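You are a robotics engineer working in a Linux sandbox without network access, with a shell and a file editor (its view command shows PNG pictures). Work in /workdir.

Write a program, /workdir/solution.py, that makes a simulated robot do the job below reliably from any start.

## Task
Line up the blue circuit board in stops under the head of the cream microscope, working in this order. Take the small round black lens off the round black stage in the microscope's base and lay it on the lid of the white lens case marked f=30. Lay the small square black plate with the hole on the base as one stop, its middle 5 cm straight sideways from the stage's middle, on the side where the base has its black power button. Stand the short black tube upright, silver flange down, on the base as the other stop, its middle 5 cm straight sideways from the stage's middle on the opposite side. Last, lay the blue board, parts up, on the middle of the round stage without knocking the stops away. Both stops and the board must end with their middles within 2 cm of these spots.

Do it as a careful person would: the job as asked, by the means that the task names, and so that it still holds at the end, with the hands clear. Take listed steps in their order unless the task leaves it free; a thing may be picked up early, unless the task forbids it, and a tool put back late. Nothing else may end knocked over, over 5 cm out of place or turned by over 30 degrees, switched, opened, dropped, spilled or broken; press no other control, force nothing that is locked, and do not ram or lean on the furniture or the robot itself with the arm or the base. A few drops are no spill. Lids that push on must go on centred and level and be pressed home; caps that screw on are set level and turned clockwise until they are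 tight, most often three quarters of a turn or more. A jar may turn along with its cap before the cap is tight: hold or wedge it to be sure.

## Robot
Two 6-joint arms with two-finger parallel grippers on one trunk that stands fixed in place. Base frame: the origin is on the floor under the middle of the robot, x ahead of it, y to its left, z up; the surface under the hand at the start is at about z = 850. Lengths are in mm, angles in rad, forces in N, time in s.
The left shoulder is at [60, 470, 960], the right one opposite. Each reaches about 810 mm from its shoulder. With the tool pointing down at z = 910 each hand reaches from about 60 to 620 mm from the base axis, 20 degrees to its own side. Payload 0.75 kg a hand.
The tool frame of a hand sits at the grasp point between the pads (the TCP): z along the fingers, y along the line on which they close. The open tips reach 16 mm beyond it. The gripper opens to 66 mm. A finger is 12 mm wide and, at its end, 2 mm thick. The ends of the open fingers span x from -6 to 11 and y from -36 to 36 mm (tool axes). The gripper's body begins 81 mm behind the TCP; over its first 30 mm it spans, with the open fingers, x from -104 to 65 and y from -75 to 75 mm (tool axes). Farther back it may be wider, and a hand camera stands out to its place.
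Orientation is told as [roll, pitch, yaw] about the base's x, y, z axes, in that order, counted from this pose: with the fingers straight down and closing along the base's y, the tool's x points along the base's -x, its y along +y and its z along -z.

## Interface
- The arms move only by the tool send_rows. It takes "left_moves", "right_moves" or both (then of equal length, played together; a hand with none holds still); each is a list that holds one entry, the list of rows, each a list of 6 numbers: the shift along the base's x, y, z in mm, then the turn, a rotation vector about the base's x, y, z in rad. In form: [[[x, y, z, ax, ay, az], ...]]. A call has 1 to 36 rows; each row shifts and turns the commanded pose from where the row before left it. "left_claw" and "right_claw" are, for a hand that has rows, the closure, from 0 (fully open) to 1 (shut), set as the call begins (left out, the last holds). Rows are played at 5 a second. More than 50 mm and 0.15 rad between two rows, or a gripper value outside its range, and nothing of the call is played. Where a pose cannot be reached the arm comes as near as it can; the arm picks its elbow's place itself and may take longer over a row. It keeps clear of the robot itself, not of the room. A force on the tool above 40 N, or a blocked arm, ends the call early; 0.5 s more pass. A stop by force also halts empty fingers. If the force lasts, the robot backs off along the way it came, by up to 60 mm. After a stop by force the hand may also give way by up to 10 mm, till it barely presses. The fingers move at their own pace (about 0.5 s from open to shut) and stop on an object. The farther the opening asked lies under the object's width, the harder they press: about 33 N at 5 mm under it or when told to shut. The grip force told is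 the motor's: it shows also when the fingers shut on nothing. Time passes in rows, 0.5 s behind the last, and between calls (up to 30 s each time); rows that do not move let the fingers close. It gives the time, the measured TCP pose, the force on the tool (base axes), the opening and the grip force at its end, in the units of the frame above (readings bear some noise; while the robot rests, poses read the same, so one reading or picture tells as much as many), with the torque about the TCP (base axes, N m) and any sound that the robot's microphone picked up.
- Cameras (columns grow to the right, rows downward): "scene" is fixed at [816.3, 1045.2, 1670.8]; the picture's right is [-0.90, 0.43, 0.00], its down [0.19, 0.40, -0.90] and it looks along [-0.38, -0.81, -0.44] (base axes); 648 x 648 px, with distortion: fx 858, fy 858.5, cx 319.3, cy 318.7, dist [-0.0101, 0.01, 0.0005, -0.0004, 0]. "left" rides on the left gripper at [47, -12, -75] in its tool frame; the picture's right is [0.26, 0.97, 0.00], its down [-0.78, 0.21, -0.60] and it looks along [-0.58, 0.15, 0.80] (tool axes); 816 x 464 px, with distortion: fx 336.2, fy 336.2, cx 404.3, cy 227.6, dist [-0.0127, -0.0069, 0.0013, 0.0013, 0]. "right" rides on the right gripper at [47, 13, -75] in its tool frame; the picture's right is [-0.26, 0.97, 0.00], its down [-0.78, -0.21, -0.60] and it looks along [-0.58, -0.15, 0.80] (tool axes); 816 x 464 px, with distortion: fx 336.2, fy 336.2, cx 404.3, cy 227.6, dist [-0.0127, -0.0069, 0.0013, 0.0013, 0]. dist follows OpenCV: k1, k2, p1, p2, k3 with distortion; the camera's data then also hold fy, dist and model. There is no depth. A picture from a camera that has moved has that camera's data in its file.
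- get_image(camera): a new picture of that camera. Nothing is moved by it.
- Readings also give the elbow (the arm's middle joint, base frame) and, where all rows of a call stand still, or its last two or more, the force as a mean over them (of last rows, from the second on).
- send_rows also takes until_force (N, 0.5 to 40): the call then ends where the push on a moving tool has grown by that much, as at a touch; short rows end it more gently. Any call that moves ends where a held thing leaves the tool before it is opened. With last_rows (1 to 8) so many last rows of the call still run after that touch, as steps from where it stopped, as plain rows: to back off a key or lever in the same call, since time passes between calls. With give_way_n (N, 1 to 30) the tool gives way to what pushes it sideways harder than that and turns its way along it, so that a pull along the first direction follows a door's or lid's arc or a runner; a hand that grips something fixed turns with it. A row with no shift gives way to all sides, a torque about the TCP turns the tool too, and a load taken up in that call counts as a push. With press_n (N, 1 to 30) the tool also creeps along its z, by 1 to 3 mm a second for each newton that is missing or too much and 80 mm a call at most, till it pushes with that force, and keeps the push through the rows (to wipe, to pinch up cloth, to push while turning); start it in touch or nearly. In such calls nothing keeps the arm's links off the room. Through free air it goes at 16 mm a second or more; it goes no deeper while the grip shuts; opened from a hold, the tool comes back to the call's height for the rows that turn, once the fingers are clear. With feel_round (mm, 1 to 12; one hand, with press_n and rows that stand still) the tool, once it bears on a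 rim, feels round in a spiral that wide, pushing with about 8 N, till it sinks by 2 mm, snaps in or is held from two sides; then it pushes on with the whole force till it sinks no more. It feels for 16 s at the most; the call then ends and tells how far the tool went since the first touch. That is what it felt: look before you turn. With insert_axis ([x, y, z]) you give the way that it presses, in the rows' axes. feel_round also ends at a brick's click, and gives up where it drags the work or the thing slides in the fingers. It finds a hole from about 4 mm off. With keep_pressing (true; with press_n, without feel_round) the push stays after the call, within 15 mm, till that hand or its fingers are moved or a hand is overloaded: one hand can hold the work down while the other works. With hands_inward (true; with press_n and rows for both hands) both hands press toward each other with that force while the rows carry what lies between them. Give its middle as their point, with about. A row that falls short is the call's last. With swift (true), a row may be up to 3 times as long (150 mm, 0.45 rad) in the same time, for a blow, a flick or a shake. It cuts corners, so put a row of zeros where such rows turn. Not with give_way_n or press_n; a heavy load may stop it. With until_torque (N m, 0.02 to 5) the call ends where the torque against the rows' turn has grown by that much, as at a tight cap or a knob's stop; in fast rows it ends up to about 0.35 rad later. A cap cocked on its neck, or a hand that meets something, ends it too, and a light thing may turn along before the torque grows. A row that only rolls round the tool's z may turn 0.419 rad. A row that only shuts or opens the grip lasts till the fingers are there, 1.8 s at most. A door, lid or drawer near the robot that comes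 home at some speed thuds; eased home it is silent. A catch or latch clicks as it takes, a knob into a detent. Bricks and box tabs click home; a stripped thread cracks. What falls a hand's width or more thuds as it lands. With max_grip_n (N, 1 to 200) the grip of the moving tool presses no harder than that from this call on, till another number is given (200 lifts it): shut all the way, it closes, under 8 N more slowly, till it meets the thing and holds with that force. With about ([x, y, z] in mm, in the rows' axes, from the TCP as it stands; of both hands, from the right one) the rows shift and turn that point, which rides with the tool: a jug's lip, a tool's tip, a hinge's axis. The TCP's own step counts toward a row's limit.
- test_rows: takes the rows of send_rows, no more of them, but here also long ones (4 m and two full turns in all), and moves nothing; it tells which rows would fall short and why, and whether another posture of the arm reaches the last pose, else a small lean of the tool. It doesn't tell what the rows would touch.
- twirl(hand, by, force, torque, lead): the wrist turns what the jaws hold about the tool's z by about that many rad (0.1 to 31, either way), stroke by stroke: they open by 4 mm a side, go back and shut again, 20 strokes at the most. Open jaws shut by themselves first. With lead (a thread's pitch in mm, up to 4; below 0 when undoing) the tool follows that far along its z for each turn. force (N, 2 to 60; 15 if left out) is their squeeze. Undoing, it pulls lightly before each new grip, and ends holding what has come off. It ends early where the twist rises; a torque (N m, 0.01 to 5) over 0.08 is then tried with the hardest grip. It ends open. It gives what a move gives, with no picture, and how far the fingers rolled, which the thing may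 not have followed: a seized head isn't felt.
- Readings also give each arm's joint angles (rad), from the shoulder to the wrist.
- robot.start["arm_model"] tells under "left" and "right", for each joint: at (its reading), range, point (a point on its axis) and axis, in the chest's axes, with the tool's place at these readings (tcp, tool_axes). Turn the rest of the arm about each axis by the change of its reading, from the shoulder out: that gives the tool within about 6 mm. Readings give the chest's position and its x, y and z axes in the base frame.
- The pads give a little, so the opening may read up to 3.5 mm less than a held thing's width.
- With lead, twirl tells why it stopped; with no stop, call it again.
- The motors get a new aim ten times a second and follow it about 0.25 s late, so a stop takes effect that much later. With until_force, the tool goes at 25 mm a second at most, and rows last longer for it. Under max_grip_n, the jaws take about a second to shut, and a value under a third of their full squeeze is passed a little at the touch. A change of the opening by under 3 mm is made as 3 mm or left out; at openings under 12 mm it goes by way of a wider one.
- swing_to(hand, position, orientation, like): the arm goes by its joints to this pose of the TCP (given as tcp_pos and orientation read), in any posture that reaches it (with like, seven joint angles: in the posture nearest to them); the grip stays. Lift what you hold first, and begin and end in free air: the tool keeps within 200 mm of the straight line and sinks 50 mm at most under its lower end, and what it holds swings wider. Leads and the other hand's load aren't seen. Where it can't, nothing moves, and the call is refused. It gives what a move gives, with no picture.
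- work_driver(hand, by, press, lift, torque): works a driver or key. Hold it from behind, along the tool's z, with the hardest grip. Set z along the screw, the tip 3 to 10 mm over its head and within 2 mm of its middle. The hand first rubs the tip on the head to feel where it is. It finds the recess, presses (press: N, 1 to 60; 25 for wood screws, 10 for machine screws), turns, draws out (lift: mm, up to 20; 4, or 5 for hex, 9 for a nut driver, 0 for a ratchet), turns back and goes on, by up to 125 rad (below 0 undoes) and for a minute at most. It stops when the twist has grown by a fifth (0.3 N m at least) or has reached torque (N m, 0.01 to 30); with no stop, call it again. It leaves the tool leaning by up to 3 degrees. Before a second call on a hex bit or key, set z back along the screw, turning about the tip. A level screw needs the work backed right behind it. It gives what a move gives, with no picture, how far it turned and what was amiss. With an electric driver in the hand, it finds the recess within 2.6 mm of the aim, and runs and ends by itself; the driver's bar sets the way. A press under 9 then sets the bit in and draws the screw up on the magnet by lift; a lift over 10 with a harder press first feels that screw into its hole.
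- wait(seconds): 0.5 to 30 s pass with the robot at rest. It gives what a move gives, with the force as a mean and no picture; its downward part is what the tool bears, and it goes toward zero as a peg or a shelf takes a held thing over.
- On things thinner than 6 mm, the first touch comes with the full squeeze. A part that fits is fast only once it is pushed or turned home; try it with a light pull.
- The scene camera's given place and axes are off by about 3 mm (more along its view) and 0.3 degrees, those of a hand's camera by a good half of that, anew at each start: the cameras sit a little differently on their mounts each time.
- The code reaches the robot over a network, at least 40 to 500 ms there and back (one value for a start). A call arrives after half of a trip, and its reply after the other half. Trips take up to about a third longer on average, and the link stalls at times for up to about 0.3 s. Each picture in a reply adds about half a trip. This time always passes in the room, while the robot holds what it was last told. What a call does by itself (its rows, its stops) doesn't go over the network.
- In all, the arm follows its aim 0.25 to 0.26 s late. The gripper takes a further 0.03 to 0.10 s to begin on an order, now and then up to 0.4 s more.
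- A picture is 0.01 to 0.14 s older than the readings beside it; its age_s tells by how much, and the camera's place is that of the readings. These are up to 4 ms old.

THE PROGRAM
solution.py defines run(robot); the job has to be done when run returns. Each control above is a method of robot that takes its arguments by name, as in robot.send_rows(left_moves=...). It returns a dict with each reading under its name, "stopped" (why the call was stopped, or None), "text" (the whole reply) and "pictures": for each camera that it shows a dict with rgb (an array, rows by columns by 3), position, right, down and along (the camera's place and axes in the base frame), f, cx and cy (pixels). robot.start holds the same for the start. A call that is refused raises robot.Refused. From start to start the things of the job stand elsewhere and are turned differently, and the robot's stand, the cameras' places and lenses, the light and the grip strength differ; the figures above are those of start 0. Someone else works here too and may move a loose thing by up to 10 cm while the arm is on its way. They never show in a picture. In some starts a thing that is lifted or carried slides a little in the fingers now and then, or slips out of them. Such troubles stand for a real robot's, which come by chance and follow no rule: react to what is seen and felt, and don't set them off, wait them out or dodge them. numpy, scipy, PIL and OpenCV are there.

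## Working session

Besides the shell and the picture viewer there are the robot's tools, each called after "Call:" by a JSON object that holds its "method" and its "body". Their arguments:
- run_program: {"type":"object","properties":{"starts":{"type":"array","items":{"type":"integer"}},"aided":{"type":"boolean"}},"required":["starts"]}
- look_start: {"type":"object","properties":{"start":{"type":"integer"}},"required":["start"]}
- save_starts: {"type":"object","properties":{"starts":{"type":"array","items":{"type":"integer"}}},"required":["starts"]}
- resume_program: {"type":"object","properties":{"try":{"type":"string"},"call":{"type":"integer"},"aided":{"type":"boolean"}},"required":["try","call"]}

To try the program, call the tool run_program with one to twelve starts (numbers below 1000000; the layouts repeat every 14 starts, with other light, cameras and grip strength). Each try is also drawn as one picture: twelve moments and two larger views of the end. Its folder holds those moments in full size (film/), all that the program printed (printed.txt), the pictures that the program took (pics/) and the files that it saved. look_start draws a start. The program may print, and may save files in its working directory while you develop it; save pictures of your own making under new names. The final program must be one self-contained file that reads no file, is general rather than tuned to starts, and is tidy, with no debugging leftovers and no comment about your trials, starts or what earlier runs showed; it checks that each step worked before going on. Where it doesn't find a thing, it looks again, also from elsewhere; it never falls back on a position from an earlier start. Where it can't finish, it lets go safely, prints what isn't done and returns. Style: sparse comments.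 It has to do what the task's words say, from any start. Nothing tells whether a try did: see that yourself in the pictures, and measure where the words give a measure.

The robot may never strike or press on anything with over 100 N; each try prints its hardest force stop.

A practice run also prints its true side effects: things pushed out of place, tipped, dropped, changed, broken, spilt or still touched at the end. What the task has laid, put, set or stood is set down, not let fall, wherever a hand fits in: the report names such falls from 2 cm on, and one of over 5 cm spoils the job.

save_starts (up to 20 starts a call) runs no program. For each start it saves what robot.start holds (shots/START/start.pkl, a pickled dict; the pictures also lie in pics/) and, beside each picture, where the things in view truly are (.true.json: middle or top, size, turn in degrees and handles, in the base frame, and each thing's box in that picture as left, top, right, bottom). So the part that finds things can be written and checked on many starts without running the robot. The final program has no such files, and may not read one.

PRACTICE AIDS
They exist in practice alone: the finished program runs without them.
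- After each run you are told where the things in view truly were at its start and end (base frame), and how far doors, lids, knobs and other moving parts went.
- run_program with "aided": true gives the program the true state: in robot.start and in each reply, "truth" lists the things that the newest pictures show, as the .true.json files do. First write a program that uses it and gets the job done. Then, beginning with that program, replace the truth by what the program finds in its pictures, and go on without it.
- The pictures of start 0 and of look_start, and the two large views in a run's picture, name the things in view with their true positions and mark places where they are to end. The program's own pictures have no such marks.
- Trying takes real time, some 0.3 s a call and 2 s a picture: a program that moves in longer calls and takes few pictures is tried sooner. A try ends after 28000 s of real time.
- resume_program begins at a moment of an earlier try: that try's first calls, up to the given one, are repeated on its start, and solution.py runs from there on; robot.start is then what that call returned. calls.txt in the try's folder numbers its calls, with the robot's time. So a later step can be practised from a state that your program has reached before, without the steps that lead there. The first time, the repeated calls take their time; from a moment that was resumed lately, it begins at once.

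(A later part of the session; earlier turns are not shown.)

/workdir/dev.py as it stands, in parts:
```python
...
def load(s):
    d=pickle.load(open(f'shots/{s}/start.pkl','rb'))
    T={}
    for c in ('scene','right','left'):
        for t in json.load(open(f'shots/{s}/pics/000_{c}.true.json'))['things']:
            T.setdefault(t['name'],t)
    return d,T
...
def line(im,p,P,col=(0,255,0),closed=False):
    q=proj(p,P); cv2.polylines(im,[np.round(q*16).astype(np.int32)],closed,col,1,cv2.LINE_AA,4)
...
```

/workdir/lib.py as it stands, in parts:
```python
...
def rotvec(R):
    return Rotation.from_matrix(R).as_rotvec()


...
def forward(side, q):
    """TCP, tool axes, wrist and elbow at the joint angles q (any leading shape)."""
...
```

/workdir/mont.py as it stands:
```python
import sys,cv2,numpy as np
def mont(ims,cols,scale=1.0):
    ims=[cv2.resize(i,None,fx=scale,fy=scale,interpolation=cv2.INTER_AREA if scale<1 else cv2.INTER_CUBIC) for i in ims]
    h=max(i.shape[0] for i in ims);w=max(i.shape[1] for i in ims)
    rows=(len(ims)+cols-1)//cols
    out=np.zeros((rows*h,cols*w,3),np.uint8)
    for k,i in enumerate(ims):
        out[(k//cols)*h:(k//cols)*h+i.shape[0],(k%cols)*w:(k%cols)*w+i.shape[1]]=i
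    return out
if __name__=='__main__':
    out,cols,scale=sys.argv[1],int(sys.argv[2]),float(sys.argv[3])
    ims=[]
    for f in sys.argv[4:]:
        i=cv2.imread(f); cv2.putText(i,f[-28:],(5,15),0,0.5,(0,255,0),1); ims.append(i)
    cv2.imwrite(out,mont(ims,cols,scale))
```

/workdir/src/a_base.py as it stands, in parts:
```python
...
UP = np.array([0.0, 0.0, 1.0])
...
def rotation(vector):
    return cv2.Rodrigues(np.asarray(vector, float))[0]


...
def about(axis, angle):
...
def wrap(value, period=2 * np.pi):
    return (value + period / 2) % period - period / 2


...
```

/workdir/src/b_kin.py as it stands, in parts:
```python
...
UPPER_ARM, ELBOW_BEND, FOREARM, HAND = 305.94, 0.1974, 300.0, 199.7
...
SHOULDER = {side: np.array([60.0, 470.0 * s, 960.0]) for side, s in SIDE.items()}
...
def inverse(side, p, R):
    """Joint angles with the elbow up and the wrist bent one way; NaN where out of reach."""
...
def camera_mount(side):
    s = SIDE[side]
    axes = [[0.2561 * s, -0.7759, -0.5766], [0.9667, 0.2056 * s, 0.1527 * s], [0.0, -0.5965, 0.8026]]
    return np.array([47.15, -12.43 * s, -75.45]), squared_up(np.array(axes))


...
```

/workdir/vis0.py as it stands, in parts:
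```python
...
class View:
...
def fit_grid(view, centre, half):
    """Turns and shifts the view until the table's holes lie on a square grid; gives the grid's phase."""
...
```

Call:
{"method": "run_program", "body": {"starts": [0,7,12,6,10], "aided": true}}

```text
start 0: the program ran to its end; ended at 92 s after 59 calls; force stops 0; side effects: none; picture: runs/004_start0/film.png
truly, at the start (base frame, mm): mounted lens middle [550.0, -300.0, 918.0], turned -180.0 degrees; lens case middle [511.0, -108.0, 861.0], turned 86.0 degrees; cage plate middle [290.0, -236.0, 854.0], turned -12.0 degrees; microscope stage top [550.0, -300.0, 912.0], turned -90.0 degrees; post holder middle [319.0, -307.0, 869.0], turned -65.0 degrees; photodiode board middle [371.0, -537.0, 858.0], turned -180.0 degrees; microscope head middle [576.0, -300.0, 1120.0], slid to 23.8 (shut 0.0, open 24.0); microscope zoom knob middle [600.0, -252.0, 1110.0], turned to 0.0 degrees (shut 0.0, open 120.0); stereo microscope power button middle [447.0, -230.0, 878.0], slid to -0.0 (shut 0.0, open 2.0); stereo microscope middle [580.0, -300.0, 1016.0], turned -90.0 degrees; microscope focus knob middle [680.0, -337.0, 1000.0], turned to 297.3 degrees (shut 0.0, open 300.0); fibre holder middle [590.0, -560.0, 858.0], turned 180.0 degrees
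truly, at the end (base frame, mm): mounted lens middle [550.0, -300.0, 918.0], turned -180.0 degrees; lens case middle [511.0, -108.0, 861.0], turned 86.0 degrees; cage plate middle [290.0, -236.0, 854.0], turned -12.0 degrees; microscope stage top [550.0, -300.0, 912.0], turned -90.0 degrees; post holder middle [361.0, -269.0, 869.0], turned -66.0 degrees; photodiode board middle [371.0, -537.0, 858.0], turned -180.0 degrees; stereo microscope middle [580.0, -300.0, 1016.0], turned -90.0 degrees; microscope head middle [576.0, -300.0, 1120.0], slid to 23.8 (shut 0.0, open 24.0); microscope zoom knob middle [600.0, -252.0, 1110.0], turned to 0.0 degrees (shut 0.0, open 120.0); fibre holder middle [590.0, -560.0, 858.0], turned 180.0 degrees; parts box middle [625.0, -90.0, 864.0], turned -92.0 degrees
truly, parts that move: microscope head slides from 0 (shut) to 24 (open) mm: 23.8 at the start, 23.8 to 23.8 on the way, 23.8 at the end; microscope zoom knob turns from 0 (shut) to 120 (open) degrees: 0 at the start, 0 to 0 on the way, 0 at the end; stereo microscope power button slides from 0 (shut) to 2 (open) mm: -0 at the start, -0 to -0 on the way, -0 at the end; microscope focus knob turns from 0 (shut) to 300 (open) degrees: 297.3 at the start, 297.3 to 297.3 on the way, 297.3 at the end

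start 7: the program ran to its end; ended at 228 s after 160 calls; force stops 0; side effects: none; picture: runs/004_start7/film.png
truly, at the start (base frame, mm): mounted lens middle [550.0, 0.0, 918.0], turned 180.0 degrees; lens case middle [298.0, 231.0, 861.0], turned -90.0 degrees; cage plate middle [319.0, 14.0, 854.0], turned -173.0 degrees; microscope stage top [550.0, 0.0, 912.0], turned -90.0 degrees; post holder middle [304.0, -74.0, 869.0], turned 65.0 degrees; photodiode board middle [496.0, -172.0, 858.0], turned 180.0 degrees; stereo microscope power button middle [447.0, 70.0, 878.0], slid to -0.0 (shut 0.0, open 2.0); microscope head middle [576.0, 0.0, 1120.0], slid to 23.8 (shut 0.0, open 24.0); stereo microscope middle [580.0, 0.0, 1016.0], turned -90.0 degrees; microscope focus knob middle [680.0, -38.0, 1000.0], turned to 297.3 degrees (shut 0.0, open 300.0); plastic wrapping film middle [447.0, 418.0, 853.0], its own corners [[559.0, 550.0, 858.0], [321.0, 525.0, 850.0], [357.0, 286.0, 856.0], [546.0, 306.0, 850.0]], 92% lying open; parts box middle [625.0, 210.0, 864.0], turned -92.0 degrees; fibre holder middle [590.0, -260.0, 858.0], turned 180.0 degrees
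truly, at the end (base frame, mm): mounted lens middle [550.0, 0.0, 918.0], turned 180.0 degrees; lens case middle [298.0, 231.0, 861.0], turned -90.0 degrees; cage plate middle [319.0, 14.0, 854.0], turned -173.0 degrees; microscope stage top [550.0, 0.0, 912.0], turned -90.0 degrees; post holder middle [304.0, -74.0, 869.0], turned 65.0 degrees; photodiode board middle [496.0, -172.0, 858.0], turned 180.0 degrees; stereo microscope power button middle [447.0, 70.0, 878.0], slid to -0.0 (shut 0.0, open 2.0); stereo microscope middle [580.0, 0.0, 1016.0], turned -90.0 degrees; microscope head middle [576.0, 0.0, 1120.0], slid to 23.8 (shut 0.0, open 24.0); parts box middle [625.0, 210.0, 864.0], turned -92.0 degrees; microscope focus knob middle [680.0, -38.0, 1000.0], turned to 297.3 degrees (shut 0.0, open 300.0); fusion splicer power button middle [563.0, -540.0, 958.0], slid to -0.0 (shut 0.0, open 2.0); plastic wrapping film middle [447.0, 418.0, 853.0], its own corners [[559.0, 550.0, 858.0], [321.0, 525.0, 850.0], [357.0, 286.0, 856.0], [546.0, 306.0, 850.0]], 92% lying open; swab tray middle [732.0, 240.0, 881.0], turned -90.0 degrees; fibre offcut middle [768.0, 34.0, 851.0]; splicer wind cover middle [603.0, -670.0, 986.0], turned to -0.0 degrees (shut 0.0, open 100.0)
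truly, parts that move: stereo microscope power button slides from 0 (shut) to 2 (open) mm: -0 at the start, -0 to -0 on the way, -0 at the end; microscope head slides from 0 (shut) to 24 (open) mm: 23.8 at the start, 23.8 to 23.8 on the way, 23.8 at the end; microscope focus knob turns from 0 (shut) to 300 (open) degrees: 297.3 at the start, 297.3 to 297.3 on the way, 297.3 at the end; fusion splicer power button slides from 0 (shut) to 2 (open) mm: -0 at the start, -0 to -0 on the way, -0 at the end; splicer wind cover turns from 0 (shut) to 100 (open) degrees: -0 at the start, -0 to -0 on the way, -0 at the end

start 12: the program ran to its end; ended at 216 s after 160 calls; force stops 0; side effects: none; picture: runs/004_start12/film.png
truly, at the start (base frame, mm): mounted lens middle [550.0, 600.0, 918.0], turned -180.0 degrees; lens case middle [349.0, 798.0, 861.0], turned -92.0 degrees; cage plate middle [422.0, 769.0, 854.0], turned -51.0 degrees; microscope stage top [550.0, 600.0, 912.0], turned -90.0 degrees; post holder middle [351.0, 476.0, 869.0], turned -164.0 degrees; photodiode board middle [337.0, 400.0, 858.0], turned -180.0 degrees; hex driver middle [369.0, -362.0, 861.0], turned -120.0 degrees; fusion splicer heat button middle [563.0, -200.0, 958.0], slid to -0.0 (shut 0.0, open 2.0); microscope head middle [576.0, 600.0, 1120.0], slid to 23.8 (shut 0.0, open 24.0); fusion splicer splice button middle [563.0, -155.0, 958.0], slid to -0.0 (shut 0.0, open 2.0); fibre holder middle [590.0, 340.0, 858.0], turned 180.0 degrees; microscope zoom knob middle [600.0, 648.0, 1110.0], turned to 0.0 degrees (shut 0.0, open 120.0); fibre holder middle [590.0, 230.0, 858.0], turned 180.0 degrees; stereo microscope power button middle [447.0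, 670.0, 878.0], slid to -0.0 (shut 0.0, open 2.0); sleeve oven lid middle [693.0, -155.0, 971.0], turned to -0.0 degrees (shut 0.0, open 100.0); fusion splicer power button middle [563.0, 60.0, 958.0], slid to -0.0 (shut 0.0, open 2.0)
truly, at the end (base frame, mm): mounted lens middle [550.0, 600.0, 918.0], turned -180.0 degrees; lens case middle [349.0, 798.0, 861.0], turned -92.0 degrees; cage plate middle [422.0, 769.0, 854.0], turned -51.0 degrees; microscope stage top [550.0, 600.0, 912.0], turned -90.0 degrees; post holder middle [351.0, 476.0, 869.0], turned -164.0 degrees; photodiode board middle [337.0, 400.0, 858.0], turned -180.0 degrees; stereo microscope power button middle [447.0, 670.0, 878.0], slid to -0.0 (shut 0.0, open 2.0); parts box middle [625.0, 810.0, 864.0], turned -92.0 degrees; plastic wrapping film middle [447.0, 1018.0, 853.0], its own corners [[559.0, 1150.0, 858.0], [320.0, 1125.0, 850.0], [357.0, 886.0, 856.0], [546.0, 906.0, 850.0]], 92% lying open; stereo microscope middle [580.0, 600.0, 1016.0], turned -90.0 degrees; cleaning swab middle [699.0, 840.0, 856.0], turned -91.0 degrees; cleaning swab middle [721.0, 840.0, 856.0], turned -88.0 degrees; microscope zoom knob middle [600.0, 648.0, 1110.0], turned to 0.0 degrees (shut 0.0, open 120.0); swab tray middle [732.0, 840.0, 881.0], turned -90.0 degrees; cleaning swab middle [743.0, 840.0, 856.0], turned -90.0 degrees; microscope head middle [576.0, 600.0, 1120.0], slid to 23.8 (shut 0.0, open 24.0)
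truly, parts that move: fusion splicer heat button slides from 0 (shut) to 2 (open) mm: -0 at the start, -0 to -0 on the way, -0 at the end; microscope head slides from 0 (shut) to 24 (open) mm: 23.8 at the start, 23.8 to 23.8 on the way, 23.8 at the end; fusion splicer splice button slides from 0 (shut) to 2 (open) mm: -0 at the start, -0 to -0 on the way, -0 at the end; microscope zoom knob turns from 0 (shut) to 120 (open) degrees: 0 at the start, 0 to 0 on the way, 0 at the end; stereo microscope power button slides from 0 (shut) to 2 (open) mm: -0 at the start, -0 to -0 on the way, -0 at the end; sleeve oven lid turns from 0 (shut) to 100 (open) degrees: -0 at the start, -0 to -0 on the way, -0 at the end; fusion splicer power button slides from 0 (shut) to 2 (open) mm: -0 at the start, -0 to -0 on the way, -0 at the end; microscope focus knob turns from 0 (shut) to 300 (open) degrees: 297.3 at the start, 297.3 to 297.3 on the way, 297.3 at the end

start 6: the program ran to its end; ended at 212 s after 160 calls; force stops 0; side effects: none; picture: runs/004_start6/film.png
truly, at the start (base frame, mm): mounted lens middle [700.0, -550.0, 918.0], turned -180.0 degrees; lens case middle [531.0, -434.0, 861.0], turned -107.0 degrees; cage plate middle [453.0, -372.0, 854.0], turned 110.0 degrees; microscope stage top [700.0, -550.0, 912.0], turned -90.0 degrees; post holder middle [462.0, -524.0, 869.0], turned 113.0 degrees; photodiode board middle [463.0, -718.0, 858.0], turned -180.0 degrees; stereo microscope power button middle [597.0, -480.0, 878.0], slid to -0.0 (shut 0.0, open 2.0)
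truly, at the end (base frame, mm): mounted lens middle [700.0, -550.0, 918.0], turned -180.0 degrees; lens case middle [531.0, -434.0, 861.0], turned -107.0 degrees; cage plate middle [453.0, -372.0, 854.0], turned 110.0 degrees; microscope stage top [700.0, -550.0, 912.0], turned -90.0 degrees; post holder middle [462.0, -524.0, 869.0], turned 113.0 degrees; photodiode board middle [463.0, -718.0, 858.0], turned -180.0 degrees; stereo microscope power button middle [597.0, -480.0, 878.0], slid to -0.0 (shut 0.0, open 2.0); parts box middle [775.0, -340.0, 864.0], turned -92.0 degrees; plastic wrapping film middle [597.0, -132.0, 853.0], its own corners [[709.0, 0.0, 858.0], [470.0, -25.0, 850.0], [507.0, -264.0, 856.0], [696.0, -244.0, 850.0]], 92% lying open; stereo microscope middle [730.0, -550.0, 1016.0], turned -90.0 degrees; microscope head middle [726.0, -550.0, 1120.0], slid to 23.8 (shut 0.0, open 24.0); cleaning swab middle [871.0, -310.0, 856.0], turned -88.0 degrees; swab tray middle [882.0, -310.0, 881.0], turned -90.0 degrees; cleaning swab middle [893.0, -310.0, 856.0], turned -90.0 degrees; microscope focus knob middle [830.0, -587.0, 1000.0], turned to 297.3 degrees (shut 0.0, open 300.0); cleaning swab middle [915.0, -310.0, 856.0], turned -90.0 degrees
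truly, parts that move: stereo microscope power button slides from 0 (shut) to 2 (open) mm: -0 at the start, -0 to -0 on the way, -0 at the end; microscope zoom knob turns from 0 (shut) to 120 (open) degrees: 0 at the start, 0 to 0 on the way, 0 at the end; microscope head slides from 0 (shut) to 24 (open) mm: 23.8 at the start, 23.8 to 23.8 on the way, 23.8 at the end; microscope focus knob turns from 0 (shut) to 300 (open) degrees: 297.3 at the start, 297.3 to 297.3 on the way, 297.3 at the end

start 10: the program ran to its end; ended at 45 s after 35 calls; force stops 0; side effects: none; picture: runs/004_start10/film.png
truly, at the start (base frame, mm): mounted lens middle [600.0, 150.0, 918.0], turned 180.0 degrees; lens case middle [402.0, 347.0, 861.0], turned -7.0 degrees; cage plate middle [455.0, 64.0, 854.0], turned 49.0 degrees; microscope stage top [600.0, 150.0, 912.0], turned -90.0 degrees; post holder middle [548.0, 16.0, 869.0], turned -64.0 degrees; photodiode board middle [559.0, -83.0, 858.0], turned 180.0 degrees; stereo microscope power button middle [497.0, 220.0, 878.0], slid to -0.0 (shut 0.0, open 2.0); microscope head middle [626.0, 150.0, 1120.0], slid to 23.8 (shut 0.0, open 24.0); stereo microscope middle [630.0, 150.0, 1016.0], turned -90.0 degrees; parts box middle [675.0, 360.0, 864.0], turned -92.0 degrees; microscope focus knob middle [730.0, 112.0, 1000.0], turned to 297.3 degrees (shut 0.0, open 300.0); fibre holder middle [640.0, -110.0, 858.0], turned 180.0 degrees; plastic wrapping film middle [497.0, 568.0, 853.0], its own corners [[609.0, 700.0, 858.0], [371.0, 675.0, 850.0], [407.0, 436.0, 856.0], [596.0, 456.0, 850.0]], 92% lying open
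truly, at the end (base frame, mm): mounted lens middle [600.0, 150.0, 918.0], turned 180.0 degrees; lens case middle [402.0, 347.0, 861.0], turned -7.0 degrees; cage plate middle [455.0, 64.0, 854.0], turned 49.0 degrees; microscope stage top [600.0, 150.0, 912.0], turned -90.0 degrees; post holder middle [548.0, 16.0, 869.0], turned -64.0 degrees; photodiode board middle [559.0, -83.0, 858.0], turned 180.0 degrees; stereo microscope middle [630.0, 150.0, 1016.0], turned -90.0 degrees; microscope head middle [626.0, 150.0, 1120.0], slid to 23.8 (shut 0.0, open 24.0); fibre holder middle [640.0, -110.0, 858.0], turned 180.0 degrees; microscope focus knob middle [730.0, 112.0, 1000.0], turned to 297.3 degrees (shut 0.0, open 300.0); fusion splicer power button middle [613.0, -390.0, 958.0], slid to -0.0 (shut 0.0, open 2.0); parts box middle [675.0, 360.0, 864.0], turned -92.0 degrees; fusion splicer splice button middle [613.0, -605.0, 958.0], slid to -0.0 (shut 0.0, open 2.0); splicer wind cover middle [653.0, -520.0, 986.0], turned to -0.0 degrees (shut 0.0, open 100.0); fusion splicer heat button middle [613.0, -650.0, 958.0], slid to -0.0 (shut 0.0, open 2.0); fibre holder middle [640.0, -220.0, 858.0], turned 180.0 degrees
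truly, parts that move: stereo microscope power button slides from 0 (shut) to 2 (open) mm: -0 at the start, -0 to -0 on the way, -0 at the end; microscope head slides from 0 (shut) to 24 (open) mm: 23.8 at the start, 23.8 to 23.8 on the way, 23.8 at the end; microscope focus knob turns from 0 (shut) to 300 (open) degrees: 297.3 at the start, 297.3 to 297.3 on the way, 297.3 at the end; fusion splicer power button slides from 0 (shut) to 2 (open) mm: -0 at the start, -0 to -0 on the way, -0 at the end; splicer wind cover turns from 0 (shut) to 100 (open) degrees: -0 at the start, -0 to -0 on the way, -0 at the end; fusion splicer splice button slides from 0 (shut) to 2 (open) mm: -0 at the start, -0 to -0 on the way, -0 at the end; fusion splicer heat button slides from 0 (shut) to 2 (open) mm: -0 at the start, -0 to -0 on the way, -0 at the end
```

```bash
cd /workdir; cat > k2.py <<'EOF'
from lib import *
import pickle
from dev import mont
np.set_printoptions(precision=2,suppress=True,linewidth=200)
ims=[]
for s in(7,12,6):
    D=pickle.load(open(f'runs/004_start{s}/log.pkl','rb'));L=D['log'];print(s,D['side'])
    for j in range(6):
        im=np.full((240,320,3),255,np.uint8);cv2.line(im,(160,0),(160,240),(200,)*3);cv2.line(im,(0,120),(320,120),(200,)*3)
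        for y in(-2,-1,1,2):cv2.line(im,(0,120-y*45),(320,120-y*45),(230,)*3)
        for a,b in zip(L,L[1:]):
            dq=np.degrees(b['q']-a['q'])[j];off=np.degrees(b['q']-b['c'])[j]
            x=np.clip(dq*60,-150,150);cv2.circle(im,(int(160+x),int(120-off*45)),2,{'big':(0,0,255),'wait':(0,160,0),'small':(255,0,0) if b['rest'] else (0,0,0)}[b['tag']],-1)
        cv2.putText(im,f'{s} j{j}',(3,12),0,.4,(0,0,0));ims.append(im)
cv2.imwrite('v/a.png',mont(ims,6))
EOF
python3 k2.py
```

```text
7 left
12 left
6 right
```

View /workdir/v/a.png

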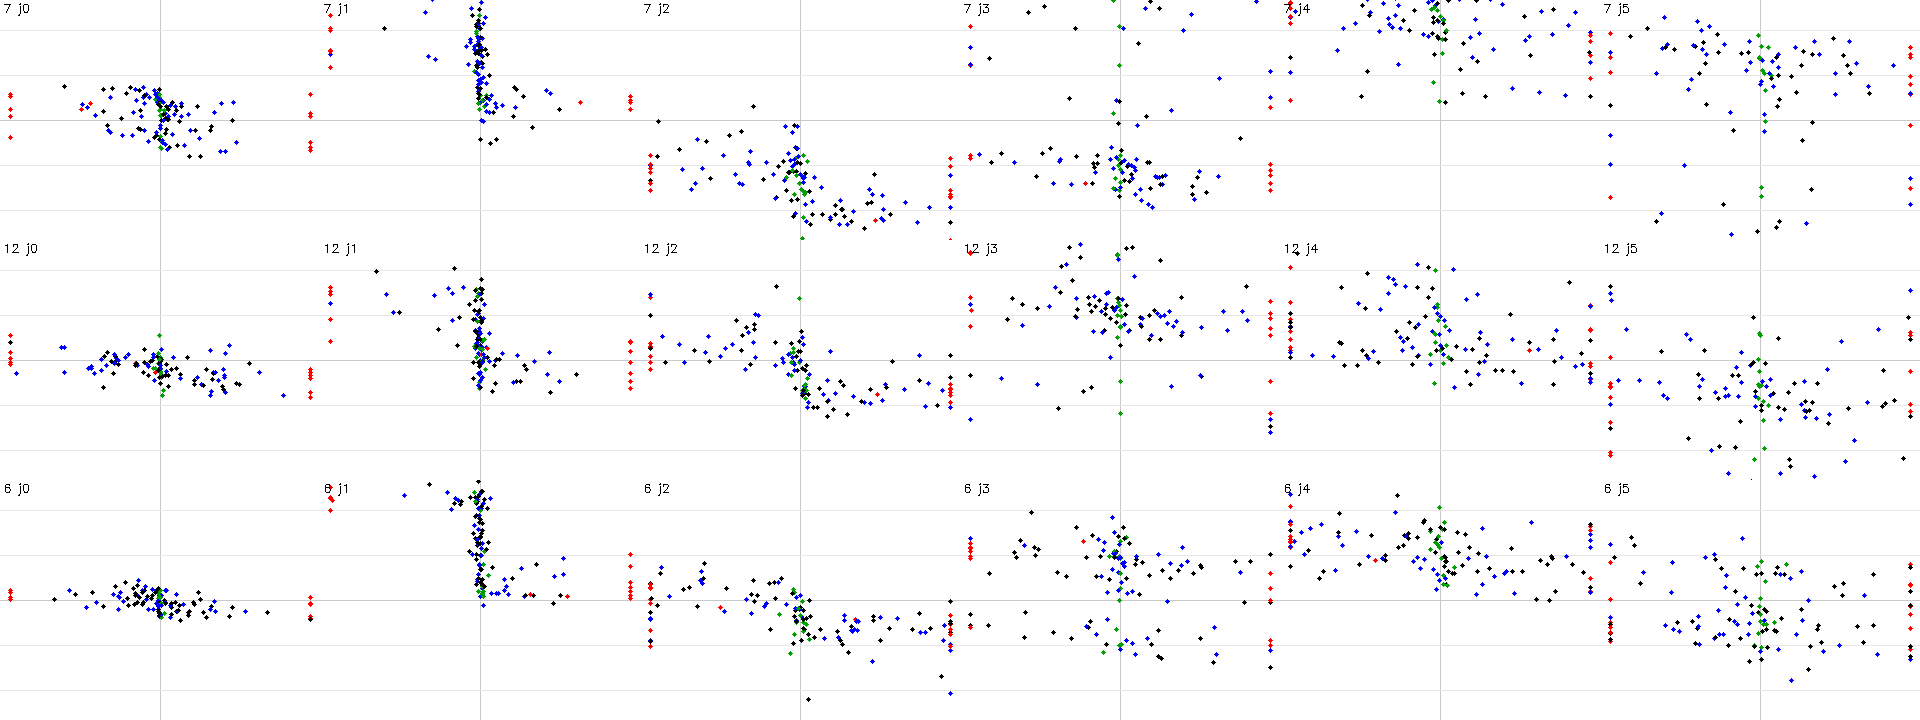

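```bash
cd /workdir; cat > k3.py <<'EOF'
from lib import *
import pickle
np.set_printoptions(precision=2,suppress=True,linewidth=200)
def jac(side,q):
    p,R,_,_=forward(side,q);J=np.zeros((6,6))
    for j in range(6):
        p2,R2,_,_=forward(side,q+np.eye(6)[j]*1e-5);J[:3,j]=(p2-p)/1e-2;J[3:,j]=rotvec(R2@R.T)/1e-5
    return J
for s in(7,12,6):
    D=pickle.load(open(f'runs/004_start{s}/log.pkl','rb'));L=D['log'];side=D['side'];print(s,side)
    for i,b in enumerate(L):
        if b['tag']=='wait' and (s==7 or i%3==2 and i<60):
            p,R,_,_=forward(side,b['q']);pc,Rc,_,_=forward(side,b['c'])
            print(i,'q',b['q'],'dp',p-pc,'dR',np.degrees(rotvec(R@Rc.T)),'off',np.degrees(b['q']-b['c']),'tau',jac(side,b['q']).T@np.r_[b['F'],b['M']])
    T=np.array([jac(side,b['q']).T@np.r_[b['F'],b['M']] for b in L]);O=np.array([np.degrees(b['q']-b['c']) for b in L])
    k=[i for i in range(1,len(L)) if L[i]['tag']=='small']
    print('Nm/deg',[round(np.polyfit((O[k]-O[np.array(k)-1])[:,j],(T[k]-T[np.array(k)-1])[:,j],1)[0],2) for j in range(6)],[round(np.corrcoef(O[:,j],T[:,j])[0,1],2) for j in range(6)])
EOF
python3 k3.py
```

```text
7 left
2 q [-0.91  0.47  1.31  0.48  1.5   1.35] dp [-3.11  5.14  1.04] dR [1.06 1.99 0.95] off [ 0.46  0.3  -0.86 -1.11  2.44  0.98] tau [ 1.47  1.12  5.16 -0.67  3.85 -0.01]
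11 q [-0.86  0.54  1.32  0.69  1.6   1.14] dp [ 1.02 -0.07  4.74] dR [-0.27  1.6   0.7 ] off [ 0.56  0.43 -2.18 -1.34  1.79  1.89] tau [-0.09 -1.69 -0.77  0.26  0.11  0.06]
20 q [-0.88  0.41  1.37  0.42  1.55  1.26] dp [ -0.73   1.06 -10.36] dR [1.88 2.53 0.83] off [ 0.36  2.32 -1.55 -0.87  2.21  0.66] tau [-1.25  0.02 -5.11  0.65 -3.77 -0.03]
29 q [-0.36  0.16  1.66 -0.48  0.97 -2.14] dp [  2.08   0.15 -10.45] dR [1.85 1.18 0.25] off [-0.48  1.5  -0.79  2.08  0.42 -1.7 ] tau [ 0.62  0.14 -4.51 -0.49 -2.87  0.08]
38 q [-0.71 -0.03  1.89 -0.26  0.74 -2.68] dp [ 1.51  0.54 -6.28] dR [2.38 1.42 0.51] off [-0.36  1.5  -1.58  2.67  2.3  -2.74] tau [ 0.63  0.58 -3.75 -0.17 -2.3  -0.04]
47 q [-1.16  0.51  1.34  0.48  1.09  1.96] dp [-0.41  4.15  1.06] dR [1.66 1.33 1.11] off [ 0.24  0.55 -1.65 -1.3   3.1   1.03] tau [ 1.64  1.54  5.24 -0.63  3.29 -0.06]
56 q [-1.21  0.68  0.94  0.4   1.85  0.98] dp [0.33 3.35 1.85] dR [1.03 1.53 0.44] off [ 0.56  0.54 -1.29 -0.79  1.98  1.1 ] tau [ 1.71  1.68  5.24 -0.32  3.86  0.  ]
65 q [-1.01  0.63  1.18  0.69  1.21  1.72] dp [ -1.12   0.94 -17.47] dR [2.69 2.57 1.09] off [ 0.09  3.01 -2.64 -1.57  3.01  1.63] tau [-2.52  0.5  -4.03  0.23 -3.7  -0.04]
74 q [-0.88  0.29  1.63  0.36  0.45  2.69] dp [ -0.52  -1.01 -14.74] dR [2.83 1.79 1.05] off [-0.64  1.97 -1.61  1.2   3.37 -1.51] tau [-1.35  1.01 -3.8   0.11 -2.18  0.04]
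83 q [-0.47  0.07  1.96 -0.54  0.59 -2.28] dp [ 0.06  0.13 -7.24] dR [1.97 1.25 0.3 ] off [-0.61  1.07 -0.91  3.92  0.83 -3.89] tau [ 0.26  1.33 -2.35 -0.16 -1.8   0.06]
92 q [-1.09  0.44  1.31  0.18  1.16  2.54] dp [-0.15  5.08  0.63] dR [1.91 0.73 0.6 ] off [ 0.11  0.42 -1.12  0.15  2.77 -0.03] tau [ 0.88  1.44  5.41 -0.22  3.48 -0.05]
101 q [-1.2   0.25  1.64  0.64  1.62  1.08] dp [ 0.78 -1.38 -5.68] dR [1.74 1.83 0.66] off [ 0.51  1.93 -1.65 -1.02  1.49  1.37] tau [-1.64  0.57 -3.95  0.62 -3.35  0.04]
110 q [-1.22  0.33  1.58  0.68  1.28  1.44] dp [-1.42  3.24  3.47] dR [1.24 1.21 1.08] off [ 0.21  0.22 -1.41 -1.4   2.49  1.39] tau [ 0.99 -0.36  2.16 -0.44  2.   -0.06]
119 q [-1.13  0.37  1.51  0.66  1.15  1.67] dp [-1.43  3.9   0.7 ] dR [1.49 1.43 0.86] off [ 0.21  0.36 -1.23 -1.51  2.47  1.61] tau [ 1.21  0.94  4.56 -0.79  3.14  0.01]
Nm/deg [np.float64(0.4), np.float64(-0.77), np.float64(7.61), np.float64(-0.55), np.float64(-3.43), np.float64(-0.0)] [np.float64(0.03), np.float64(-0.09), np.float64(0.63), np.float64(0.06), np.float64(0.04), np.float64(-0.33)]
12 left
2 q [ 0.87 -0.08  2.04 -0.67  1.33 -1.24] dp [-1.24  0.02  2.96] dR [ 0.86  0.69 -0.41] off [-0.38 -0.49 -0.54  1.21  0.38 -0.85] tau [-0.33 -1.44 -1.31 -0.55  0.46  0.05]
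11 q [ 0.77  0.25  1.66 -0.58  1.13 -1.66] dp [-2.74 -0.21 -5.95] dR [-0.19  1.31 -0.01] off [-0.08  0.44  0.17  0.96  0.21 -0.58] tau [-0.99  1.04  4.45  0.81  2.86  0.07]
20 q [ 0.77 -0.3   2.42 -0.9   0.49 -1.89] dp [-1.65  0.5  -5.74] dR [-0.57  2.1  -0.19] off [-0.18  0.86 -0.68  4.18  0.56 -3.69] tau [ 1.13  0.37 -3.03 -0.14 -1.47  0.15]
29 q [ 0.98 -0.09  1.94 -0.49  1.28 -1.55] dp [-0.58 -2.67 -1.07] dR [ 0.11  1.   -0.06] off [-0.67 -0.21  0.15  0.99  0.06 -1.02] tau [-0.98  0.81  4.13  0.5   1.93 -0.02]
38 q [ 0.82  0.59  0.95 -0.32  1.73 -1.23] dp [-3.29 -0.71 -1.88] dR [0.12 0.6  0.47] off [ 0.05 -0.63  1.37  0.5  -0.53 -0.26] tau [-1.14  1.79  5.49  0.27  4.12 -0.02]
47 q [ 0.92  0.05  1.97 -0.59  0.69 -2.13] dp [ -0.96  -0.63 -11.28] dR [-1.3   2.16 -0.19] off [-0.32  1.48 -0.57  2.32  0.87 -1.98] tau [ 0.8   0.5  -3.68 -0.35 -2.03  0.06]
56 q [ 0.23 -0.16  2.16  0.21  0.93  2.43] dp [-1.38  2.07 -6.24] dR [-0.67  2.03  0.39] off [ 0.54  1.56 -0.69 -0.48  1.18  0.6 ] tau [-0.15  0.13 -3.67  0.11 -2.49 -0.11]
Nm/deg [np.float64(1.62), np.float64(-0.88), np.float64(7.83), np.float64(-0.07), np.float64(-4.42), np.float64(0.01)] [np.float64(0.1), np.float64(-0.14), np.float64(0.79), np.float64(-0.08), np.float64(-0.33), np.float64(-0.28)]
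6 right
2 q [ 0.25  0.33  1.72 -0.36  0.48 -2.61] dp [-3.14 -1.83 -2.48] dR [-0.17  1.73 -0.58] off [-0.07  0.13 -0.5   1.38  2.06 -1.02] tau [-0.06 -1.3   1.1  -0.01  1.08 -0.05]
11 q [ 0.23  0.66  0.96 -0.22  1.26 -2.48] dp [-2.76  0.69 -5.  ] dR [-0.16  1.6  -0.13] off [ 0.08  0.79 -0.76  0.27  1.57 -0.15] tau [-0.55  1.29  4.28  0.17  3.3  -0.03]
20 q [ 0.06  0.25  1.56 -0.62  1.17 -1.8 ] dp [  1.16   2.19 -15.95] dR [0.41 2.86 0.17] off [ 0.04  2.22 -0.71  0.97  0.91 -1.07] tau [ 2.04  1.01 -3.4  -0.26 -3.07 -0.02]
29 q [-0.18  0.21  1.7  -0.65  0.78 -2.09] dp [ -0.27   0.63 -18.62] dR [ 1.13  2.73 -0.54] off [-0.01  2.15 -0.5   1.3   1.16 -0.75] tau [ 1.84  1.15 -3.44 -0.21 -2.43  0.02]
38 q [ 0.25  0.63  0.84 -0.12  1.4  -2.74] dp [-1.58  0.06 -5.32] dR [-0.38  1.57 -0.18] off [ 0.06  1.09 -1.18 -0.01  1.72  0.03] tau [-0.79  2.42  5.56 -0.04  4.32  0.03]
47 q [ 0.49  0.21  1.7  -0.41  0.91 -2.25] dp [ -0.8   -0.02 -16.82] dR [-0.98  2.97 -0.52] off [-0.08  2.39 -0.87  0.97  1.53 -0.54] tau [ 0.56  0.85 -3.9  -0.31 -2.63  0.04]
56 q [0.09 0.71 0.97 0.49 1.23 1.97] dp [-1.86 -0.98 -5.87] dR [-1.04  1.11  0.01] off [ 0.21  0.54 -0.33 -1.18  0.73  0.79] tau [ 1.85  1.32  4.87 -0.31  3.91  0.01]
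Nm/deg [np.float64(1.08), np.float64(-0.82), np.float64(8.06), np.float64(-0.11), np.float64(-3.52), np.float64(-0.02)] [np.float64(0.06), np.float64(-0.05), np.float64(0.61), np.float64(0.08), np.float64(-0.12), np.float64(-0.05)]
```

```bash
cd /workdir; cat >> src/b_kin.py <<'EOF'

def weight_torques(side, q):
    """Rough torque (N m) of the arm's own weight on each joint."""
    p, R, wrist, elbow = forward(side, q)
    across = about(2, q[0])[:, 1]
    along = (wrist - elbow) / FOREARM
    bend = (about(2, q[0]) @ about(1, q[1] + q[2]) @ about(2, q[3]))[:, 1]
    masses = [(0.8, 0.8 * elbow + 0.2 * SHOULDER[side]), (0.8, 0.4 * elbow + 0.6 * wrist), (0.85, p + R @ [-15, 0, -105])]
    joints = [(UP, SHOULDER[side], 0), (across, SHOULDER[side], 0), (across, elbow, 1),
              (along, wrist, 2), (bend, wrist, 2), (R[:, 2], wrist, 2)]
    return np.array([sum(-0.00981 * m * np.cross(axis, at - point)[2] for m, at in masses[first:])
                     for axis, point, first in joints])

EOF
cat src/a_base.py src/b_kin.py src/e_room.py > lib.py
cat > k4.py <<'EOF'
from lib import *
import pickle
np.set_printoptions(precision=2,suppress=True,linewidth=200)
for s in(0,7,12,6):
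    D=pickle.load(open(f'runs/004_start{s}/log.pkl','rb'));L=D['log'];side=D['side'];print(s,side)
    G=np.array([weight_torques(side,b['q']) for b in L]);O=np.array([np.degrees(b['q']-b['c']) for b in L]);Q=np.degrees([b['q'] for b in L]);dQ=np.diff(Q,axis=0,prepend=Q[:1])
    for j in range(6):
        k=(abs(dQ[:,j])>0.2)&np.array([b['tag']!='wait' and b['q'][4]>0.6 for b in L]);sg=np.sign(dQ[k,j]);g=G[k,j]
        X=np.c_[g,-sg,-sg*abs(g),np.ones(k.sum())];c=np.linalg.solve(X.T@X+np.diag([1e-3,1e-3,.3,1e-3]),X.T@O[k,j]);r=O[k,j]-X@c
        X2=X[:,:2];c2=np.linalg.lstsq(X2,O[k,j],rcond=None)[0]
        print('  j',j,'n',k.sum(),'g %.1f..%.1f'%(g.min(),g.max()),c,'rms %.2f'%r.std(),c2,'rms %.2f'%np.sqrt(np.mean((O[k,j]-X2@c2)**2)),'wait creep %.2f'%np.abs(dQ[[b['tag']=='wait' for b in L],j]).mean())
EOF
python3 k4.py
cat > k5.py <<'EOF'
from lib import *
import pickle,vis0
np.set_printoptions(precision=2,suppress=True,linewidth=200)
for s in(0,7,12,6):
    D=pickle.load(open(f'runs/004_start{s}/log.pkl','rb'));L=D['log'];side=D['side'];S=D['S'];co,cR=camera_mount(side);E=[];sg=np.zeros(6)
    for a,b in zip(L,L[1:]):
        d=b['q']-a['q'];sg=np.clip(sg+d/0.002,-1,1)
        if 'pic' not in b: continue
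        v=vis0.View(b['pic']);h=v.o[2]-850;ax=v.R[:,2];g=vis0.fit_grid(v,v.o[:2]+ax[:2]*h,np.clip(h*1.2,130,300))
        if g is None or g['n']<25: continue
        R=v.R@cR.T;q=inverse(side,v.o-R@co,R)
        E.append((q,g,weight_torques(side,q),sg.copy()))
    for name,use in(('offs',(0,0)),('grav',(1,0)),('grav+back',(1,1))):
      def res(x,xy=1):
        o=[]
        for q,g,G,sg in E:
            p,R,_,_=forward(side,q+x[:6]+use[0]*x[12:18]*G+use[1]*x[18:24]*sg);c=p+R@(co+x[6:9]);e=c-g['o'];e[:2]=wrap(e[:2]+g['phase']-S[:2]-12.5,25)*xy
            o+=[e,rotvec(R@cR@rotation(x[9:12])@g['R'].T)*200]
        return np.r_[np.concatenate(o),x[6:9]/2,x[9:12]/0.003,x[:6]/.1,x[12:18]/.03,x[18:]/.01]
      x=least_squares(res,np.zeros(24),args=(0,)).x;f=least_squares(res,x);x=f.x
      print(s,name,len(E),'off',np.degrees(x[:6]),'mount',x[6:9],'grav',np.degrees(x[12:18]),'back',np.degrees(x[18:]),'rms',f.fun[:-24].reshape(-1,6).std(0))
EOF
python3 k5.py
```

```text
0 right
  j 0 n 28 g 0.0..0.0 [ 0.    0.17  0.   -0.18] rms 0.35 [0.   0.17] rms 0.40 wait creep 0.03
  j 1 n 14 g 1.5..8.9 [ 0.18  0.48  0.08 -0.63] rms 0.25 [0.06 0.83] rms 0.42 wait creep 0.05
  j 2 n 23 g 3.3..3.8 [-0.07 -0.59  0.3   0.29] rms 0.31 [0.01 0.51] rms 0.32 wait creep 0.12
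  j 3 n 27 g -0.3..0.3 [ 5.53  0.04  0.12 -0.08] rms 0.44 [5.38 0.07] rms 0.45 wait creep 0.03
  j 4 n 31 g -0.3..0.0 [ 1.59  0.37 -0.36  0.58] rms 0.29 [-1.75  0.43] rms 0.50 wait creep 0.05
  j 5 n 33 g -0.0..0.0 [-59.61   0.38  -0.07   0.06] rms 1.22 [-325.98    0.58] rms 1.02 wait creep 0.06
7 left
  j 0 n 61 g 0.0..0.0 [0.   0.17 0.   0.15] rms 0.34 [0.   0.19] rms 0.38 wait creep 0.02
  j 1 n 35 g 5.1..9.1 [ 0.27  0.47  0.07 -0.77] rms 0.29 [0.16 0.95] rms 0.33 wait creep 0.05
  j 2 n 74 g 3.5..4.1 [ 0.61  0.1   0.1  -3.8 ] rms 0.40 [-0.39  0.49] rms 0.43 wait creep 0.08
  j 3 n 76 g -0.4..0.2 [ 7.76 -0.06  0.44  1.22] rms 0.67 [ 4.95 -0.09] rms 1.14 wait creep 0.05
  j 4 n 74 g -0.2..0.3 [-0.57  0.11  0.68  2.08] rms 0.68 [-1.09  0.2 ] rms 2.19 wait creep 0.05
  j 5 n 88 g -0.0..0.0 [-186.55    0.14    0.04   -0.37] rms 1.46 [-217.26    0.18] rms 1.49 wait creep 0.08
12 left
  j 0 n 68 g 0.0..0.0 [ 0.    0.17  0.   -0.23] rms 0.23 [0.   0.17] rms 0.33 wait creep 0.03
  j 1 n 41 g 3.0..8.9 [0.09 0.31 0.1  0.16] rms 0.33 [0.1 0.8] rms 0.39 wait creep 0.05
  j 2 n 71 g 3.5..3.9 [ 1.54 -0.6   0.29 -5.83] rms 0.38 [-0.03  0.52] rms 0.42 wait creep 0.09
  j 3 n 79 g -0.1..0.4 [2.89 0.13 0.11 0.49] rms 0.57 [4.74 0.13] rms 0.63 wait creep 0.04
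  j 4 n 85 g -0.2..0.2 [ 3.98  0.2  -0.02  0.38] rms 0.44 [4.06 0.2 ] rms 0.58 wait creep 0.08
  j 5 n 81 g -0.0..0.0 [-19.86   0.18   0.01  -0.91] rms 0.77 [-302.6     0.25] rms 1.06 wait creep 0.07
6 right
  j 0 n 65 g 0.0..0.0 [ 0.    0.14  0.   -0.06] rms 0.15 [0.   0.13] rms 0.16 wait creep 0.02
  j 1 n 37 g 6.2..9.6 [ 0.24  0.62  0.07 -0.41] rms 0.20 [0.18 1.12] rms 0.22 wait creep 0.06
  j 2 n 79 g 3.7..4.1 [-0.99 -0.21  0.16  3.52] rms 0.39 [-0.09  0.39] rms 0.40 wait creep 0.10
  j 3 n 73 g -0.3..0.3 [ 4.19  0.13 -0.03  0.  ] rms 0.22 [4.19 0.13] rms 0.22 wait creep 0.06
  j 4 n 82 g -0.1..0.4 [ 2.31  0.26 -0.01  0.77] rms 0.40 [7.01 0.27] rms 0.62 wait creep 0.08
  j 5 n 80 g -0.0..0.0 [-70.3    0.11   0.02  -0.18] rms 0.55 [-178.99    0.13] rms 0.46 wait creep 0.08
0 offs 10 off [-0.36 -1.41  0.9   2.54 -1.73 -1.01] mount [-1.52  1.43 -1.62] grav [0. 0. 0. 0. 0. 0.] back [0. 0. 0. 0. 0. 0.] rms [1.48 1.27 1.58 0.31 0.3  0.65]
0 grav 10 off [-0.35 -1.86  1.68  2.45 -1.63 -0.93] mount [-1.53  1.38 -1.41] grav [ 0.    0.08 -0.22  0.47  0.28 -0.09] back [0. 0. 0. 0. 0. 0.] rms [1.48 1.51 0.77 0.58 0.27 0.43]
0 grav+back 10 off [-0.35 -1.93  1.1   2.45 -1.52 -0.9 ] mount [-1.71  1.38 -1.09] grav [-0.    0.09 -0.07  0.51  0.57 -0.07] back [ 0.07 -0.07 -0.06 -0.03  0.    0.09] rms [1.42 1.42 0.75 0.61 0.31 0.53]
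7 offs 28 off [-0.21  0.12 -0.26  0.44  0.29 -0.83] mount [ 0.01 -0.17 -1.07] grav [0. 0. 0. 0. 0. 0.] back [0. 0. 0. 0. 0. 0.] rms [0.54 0.23 0.38 0.16 0.51 0.1 ]
7 grav 28 off [-0.21  0.25 -0.56  0.47  0.27 -0.83] mount [ 0.28 -0.11 -1.31] grav [-0.   -0.02  0.08  0.42 -0.02  0.06] back [0. 0. 0. 0. 0. 0.] rms [0.51 0.22 0.31 0.18 0.54 0.09]
7 grav+back 28 off [-0.21  0.25 -0.62  0.45  0.26 -0.82] mount [ 0.19 -0.15 -1.31] grav [-0.   -0.01  0.1   0.29 -0.09  0.05] back [-0.02 -0.    0.01 -0.02  0.   -0.02] rms [0.5  0.23 0.28 0.19 0.51 0.1 ]
12 offs 28 off [-0.08  0.41 -0.11 -0.08  0.24 -2.64] mount [-0.62 -1.41 -0.33] grav [0. 0. 0. 0. 0. 0.] back [0. 0. 0. 0. 0. 0.] rms [0.42 0.3  0.44 0.37 0.42 0.2 ]
12 grav 28 off [-0.08  0.44  0.39  0.01  0.22 -2.65] mount [-0.79 -1.33 -0.22] grav [ 0.   -0.01 -0.14 -0.65  0.   -0.  ] back [0. 0. 0. 0. 0. 0.] rms [0.46 0.28 0.42 0.31 0.37 0.14]
12 grav+back 28 off [-0.08  0.45  0.42 -0.01  0.22 -2.65] mount [-0.8  -1.4  -0.26] grav [-0.   -0.01 -0.14 -0.62 -0.01  0.  ] back [-0.01 -0.02 -0.03 -0.01 -0.01 -0.  ] rms [0.48 0.29 0.38 0.3  0.35 0.13]
6 offs 28 off [ 1.63  0.6  -0.49 -4.16  0.46 -0.17] mount [-0.48 -0.08 -1.16] grav [0. 0. 0. 0. 0. 0.] back [0. 0. 0. 0. 0. 0.] rms [0.92 0.71 0.79 0.37 0.43 0.16]
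6 grav 28 off [ 1.64  0.88  1.42 -4.24  0.46 -0.1 ] mount [-0.36 -0.08 -1.41] grav [ 0.   -0.03 -0.49  0.07  0.26 -0.01] back [0. 0. 0. 0. 0. 0.] rms [0.96 0.73 0.5  0.33 0.48 0.17]
6 grav+back 28 off [ 1.65  0.87  1.26 -4.24  0.46 -0.1 ] mount [-0.35 -0.08 -1.36] grav [ 0.   -0.03 -0.45 -0.02  0.2   0.01] back [ 0.01 -0.    0.   -0.03 -0.02 -0.01] rms [0.96 0.71 0.52 0.32 0.48 0.17]
```

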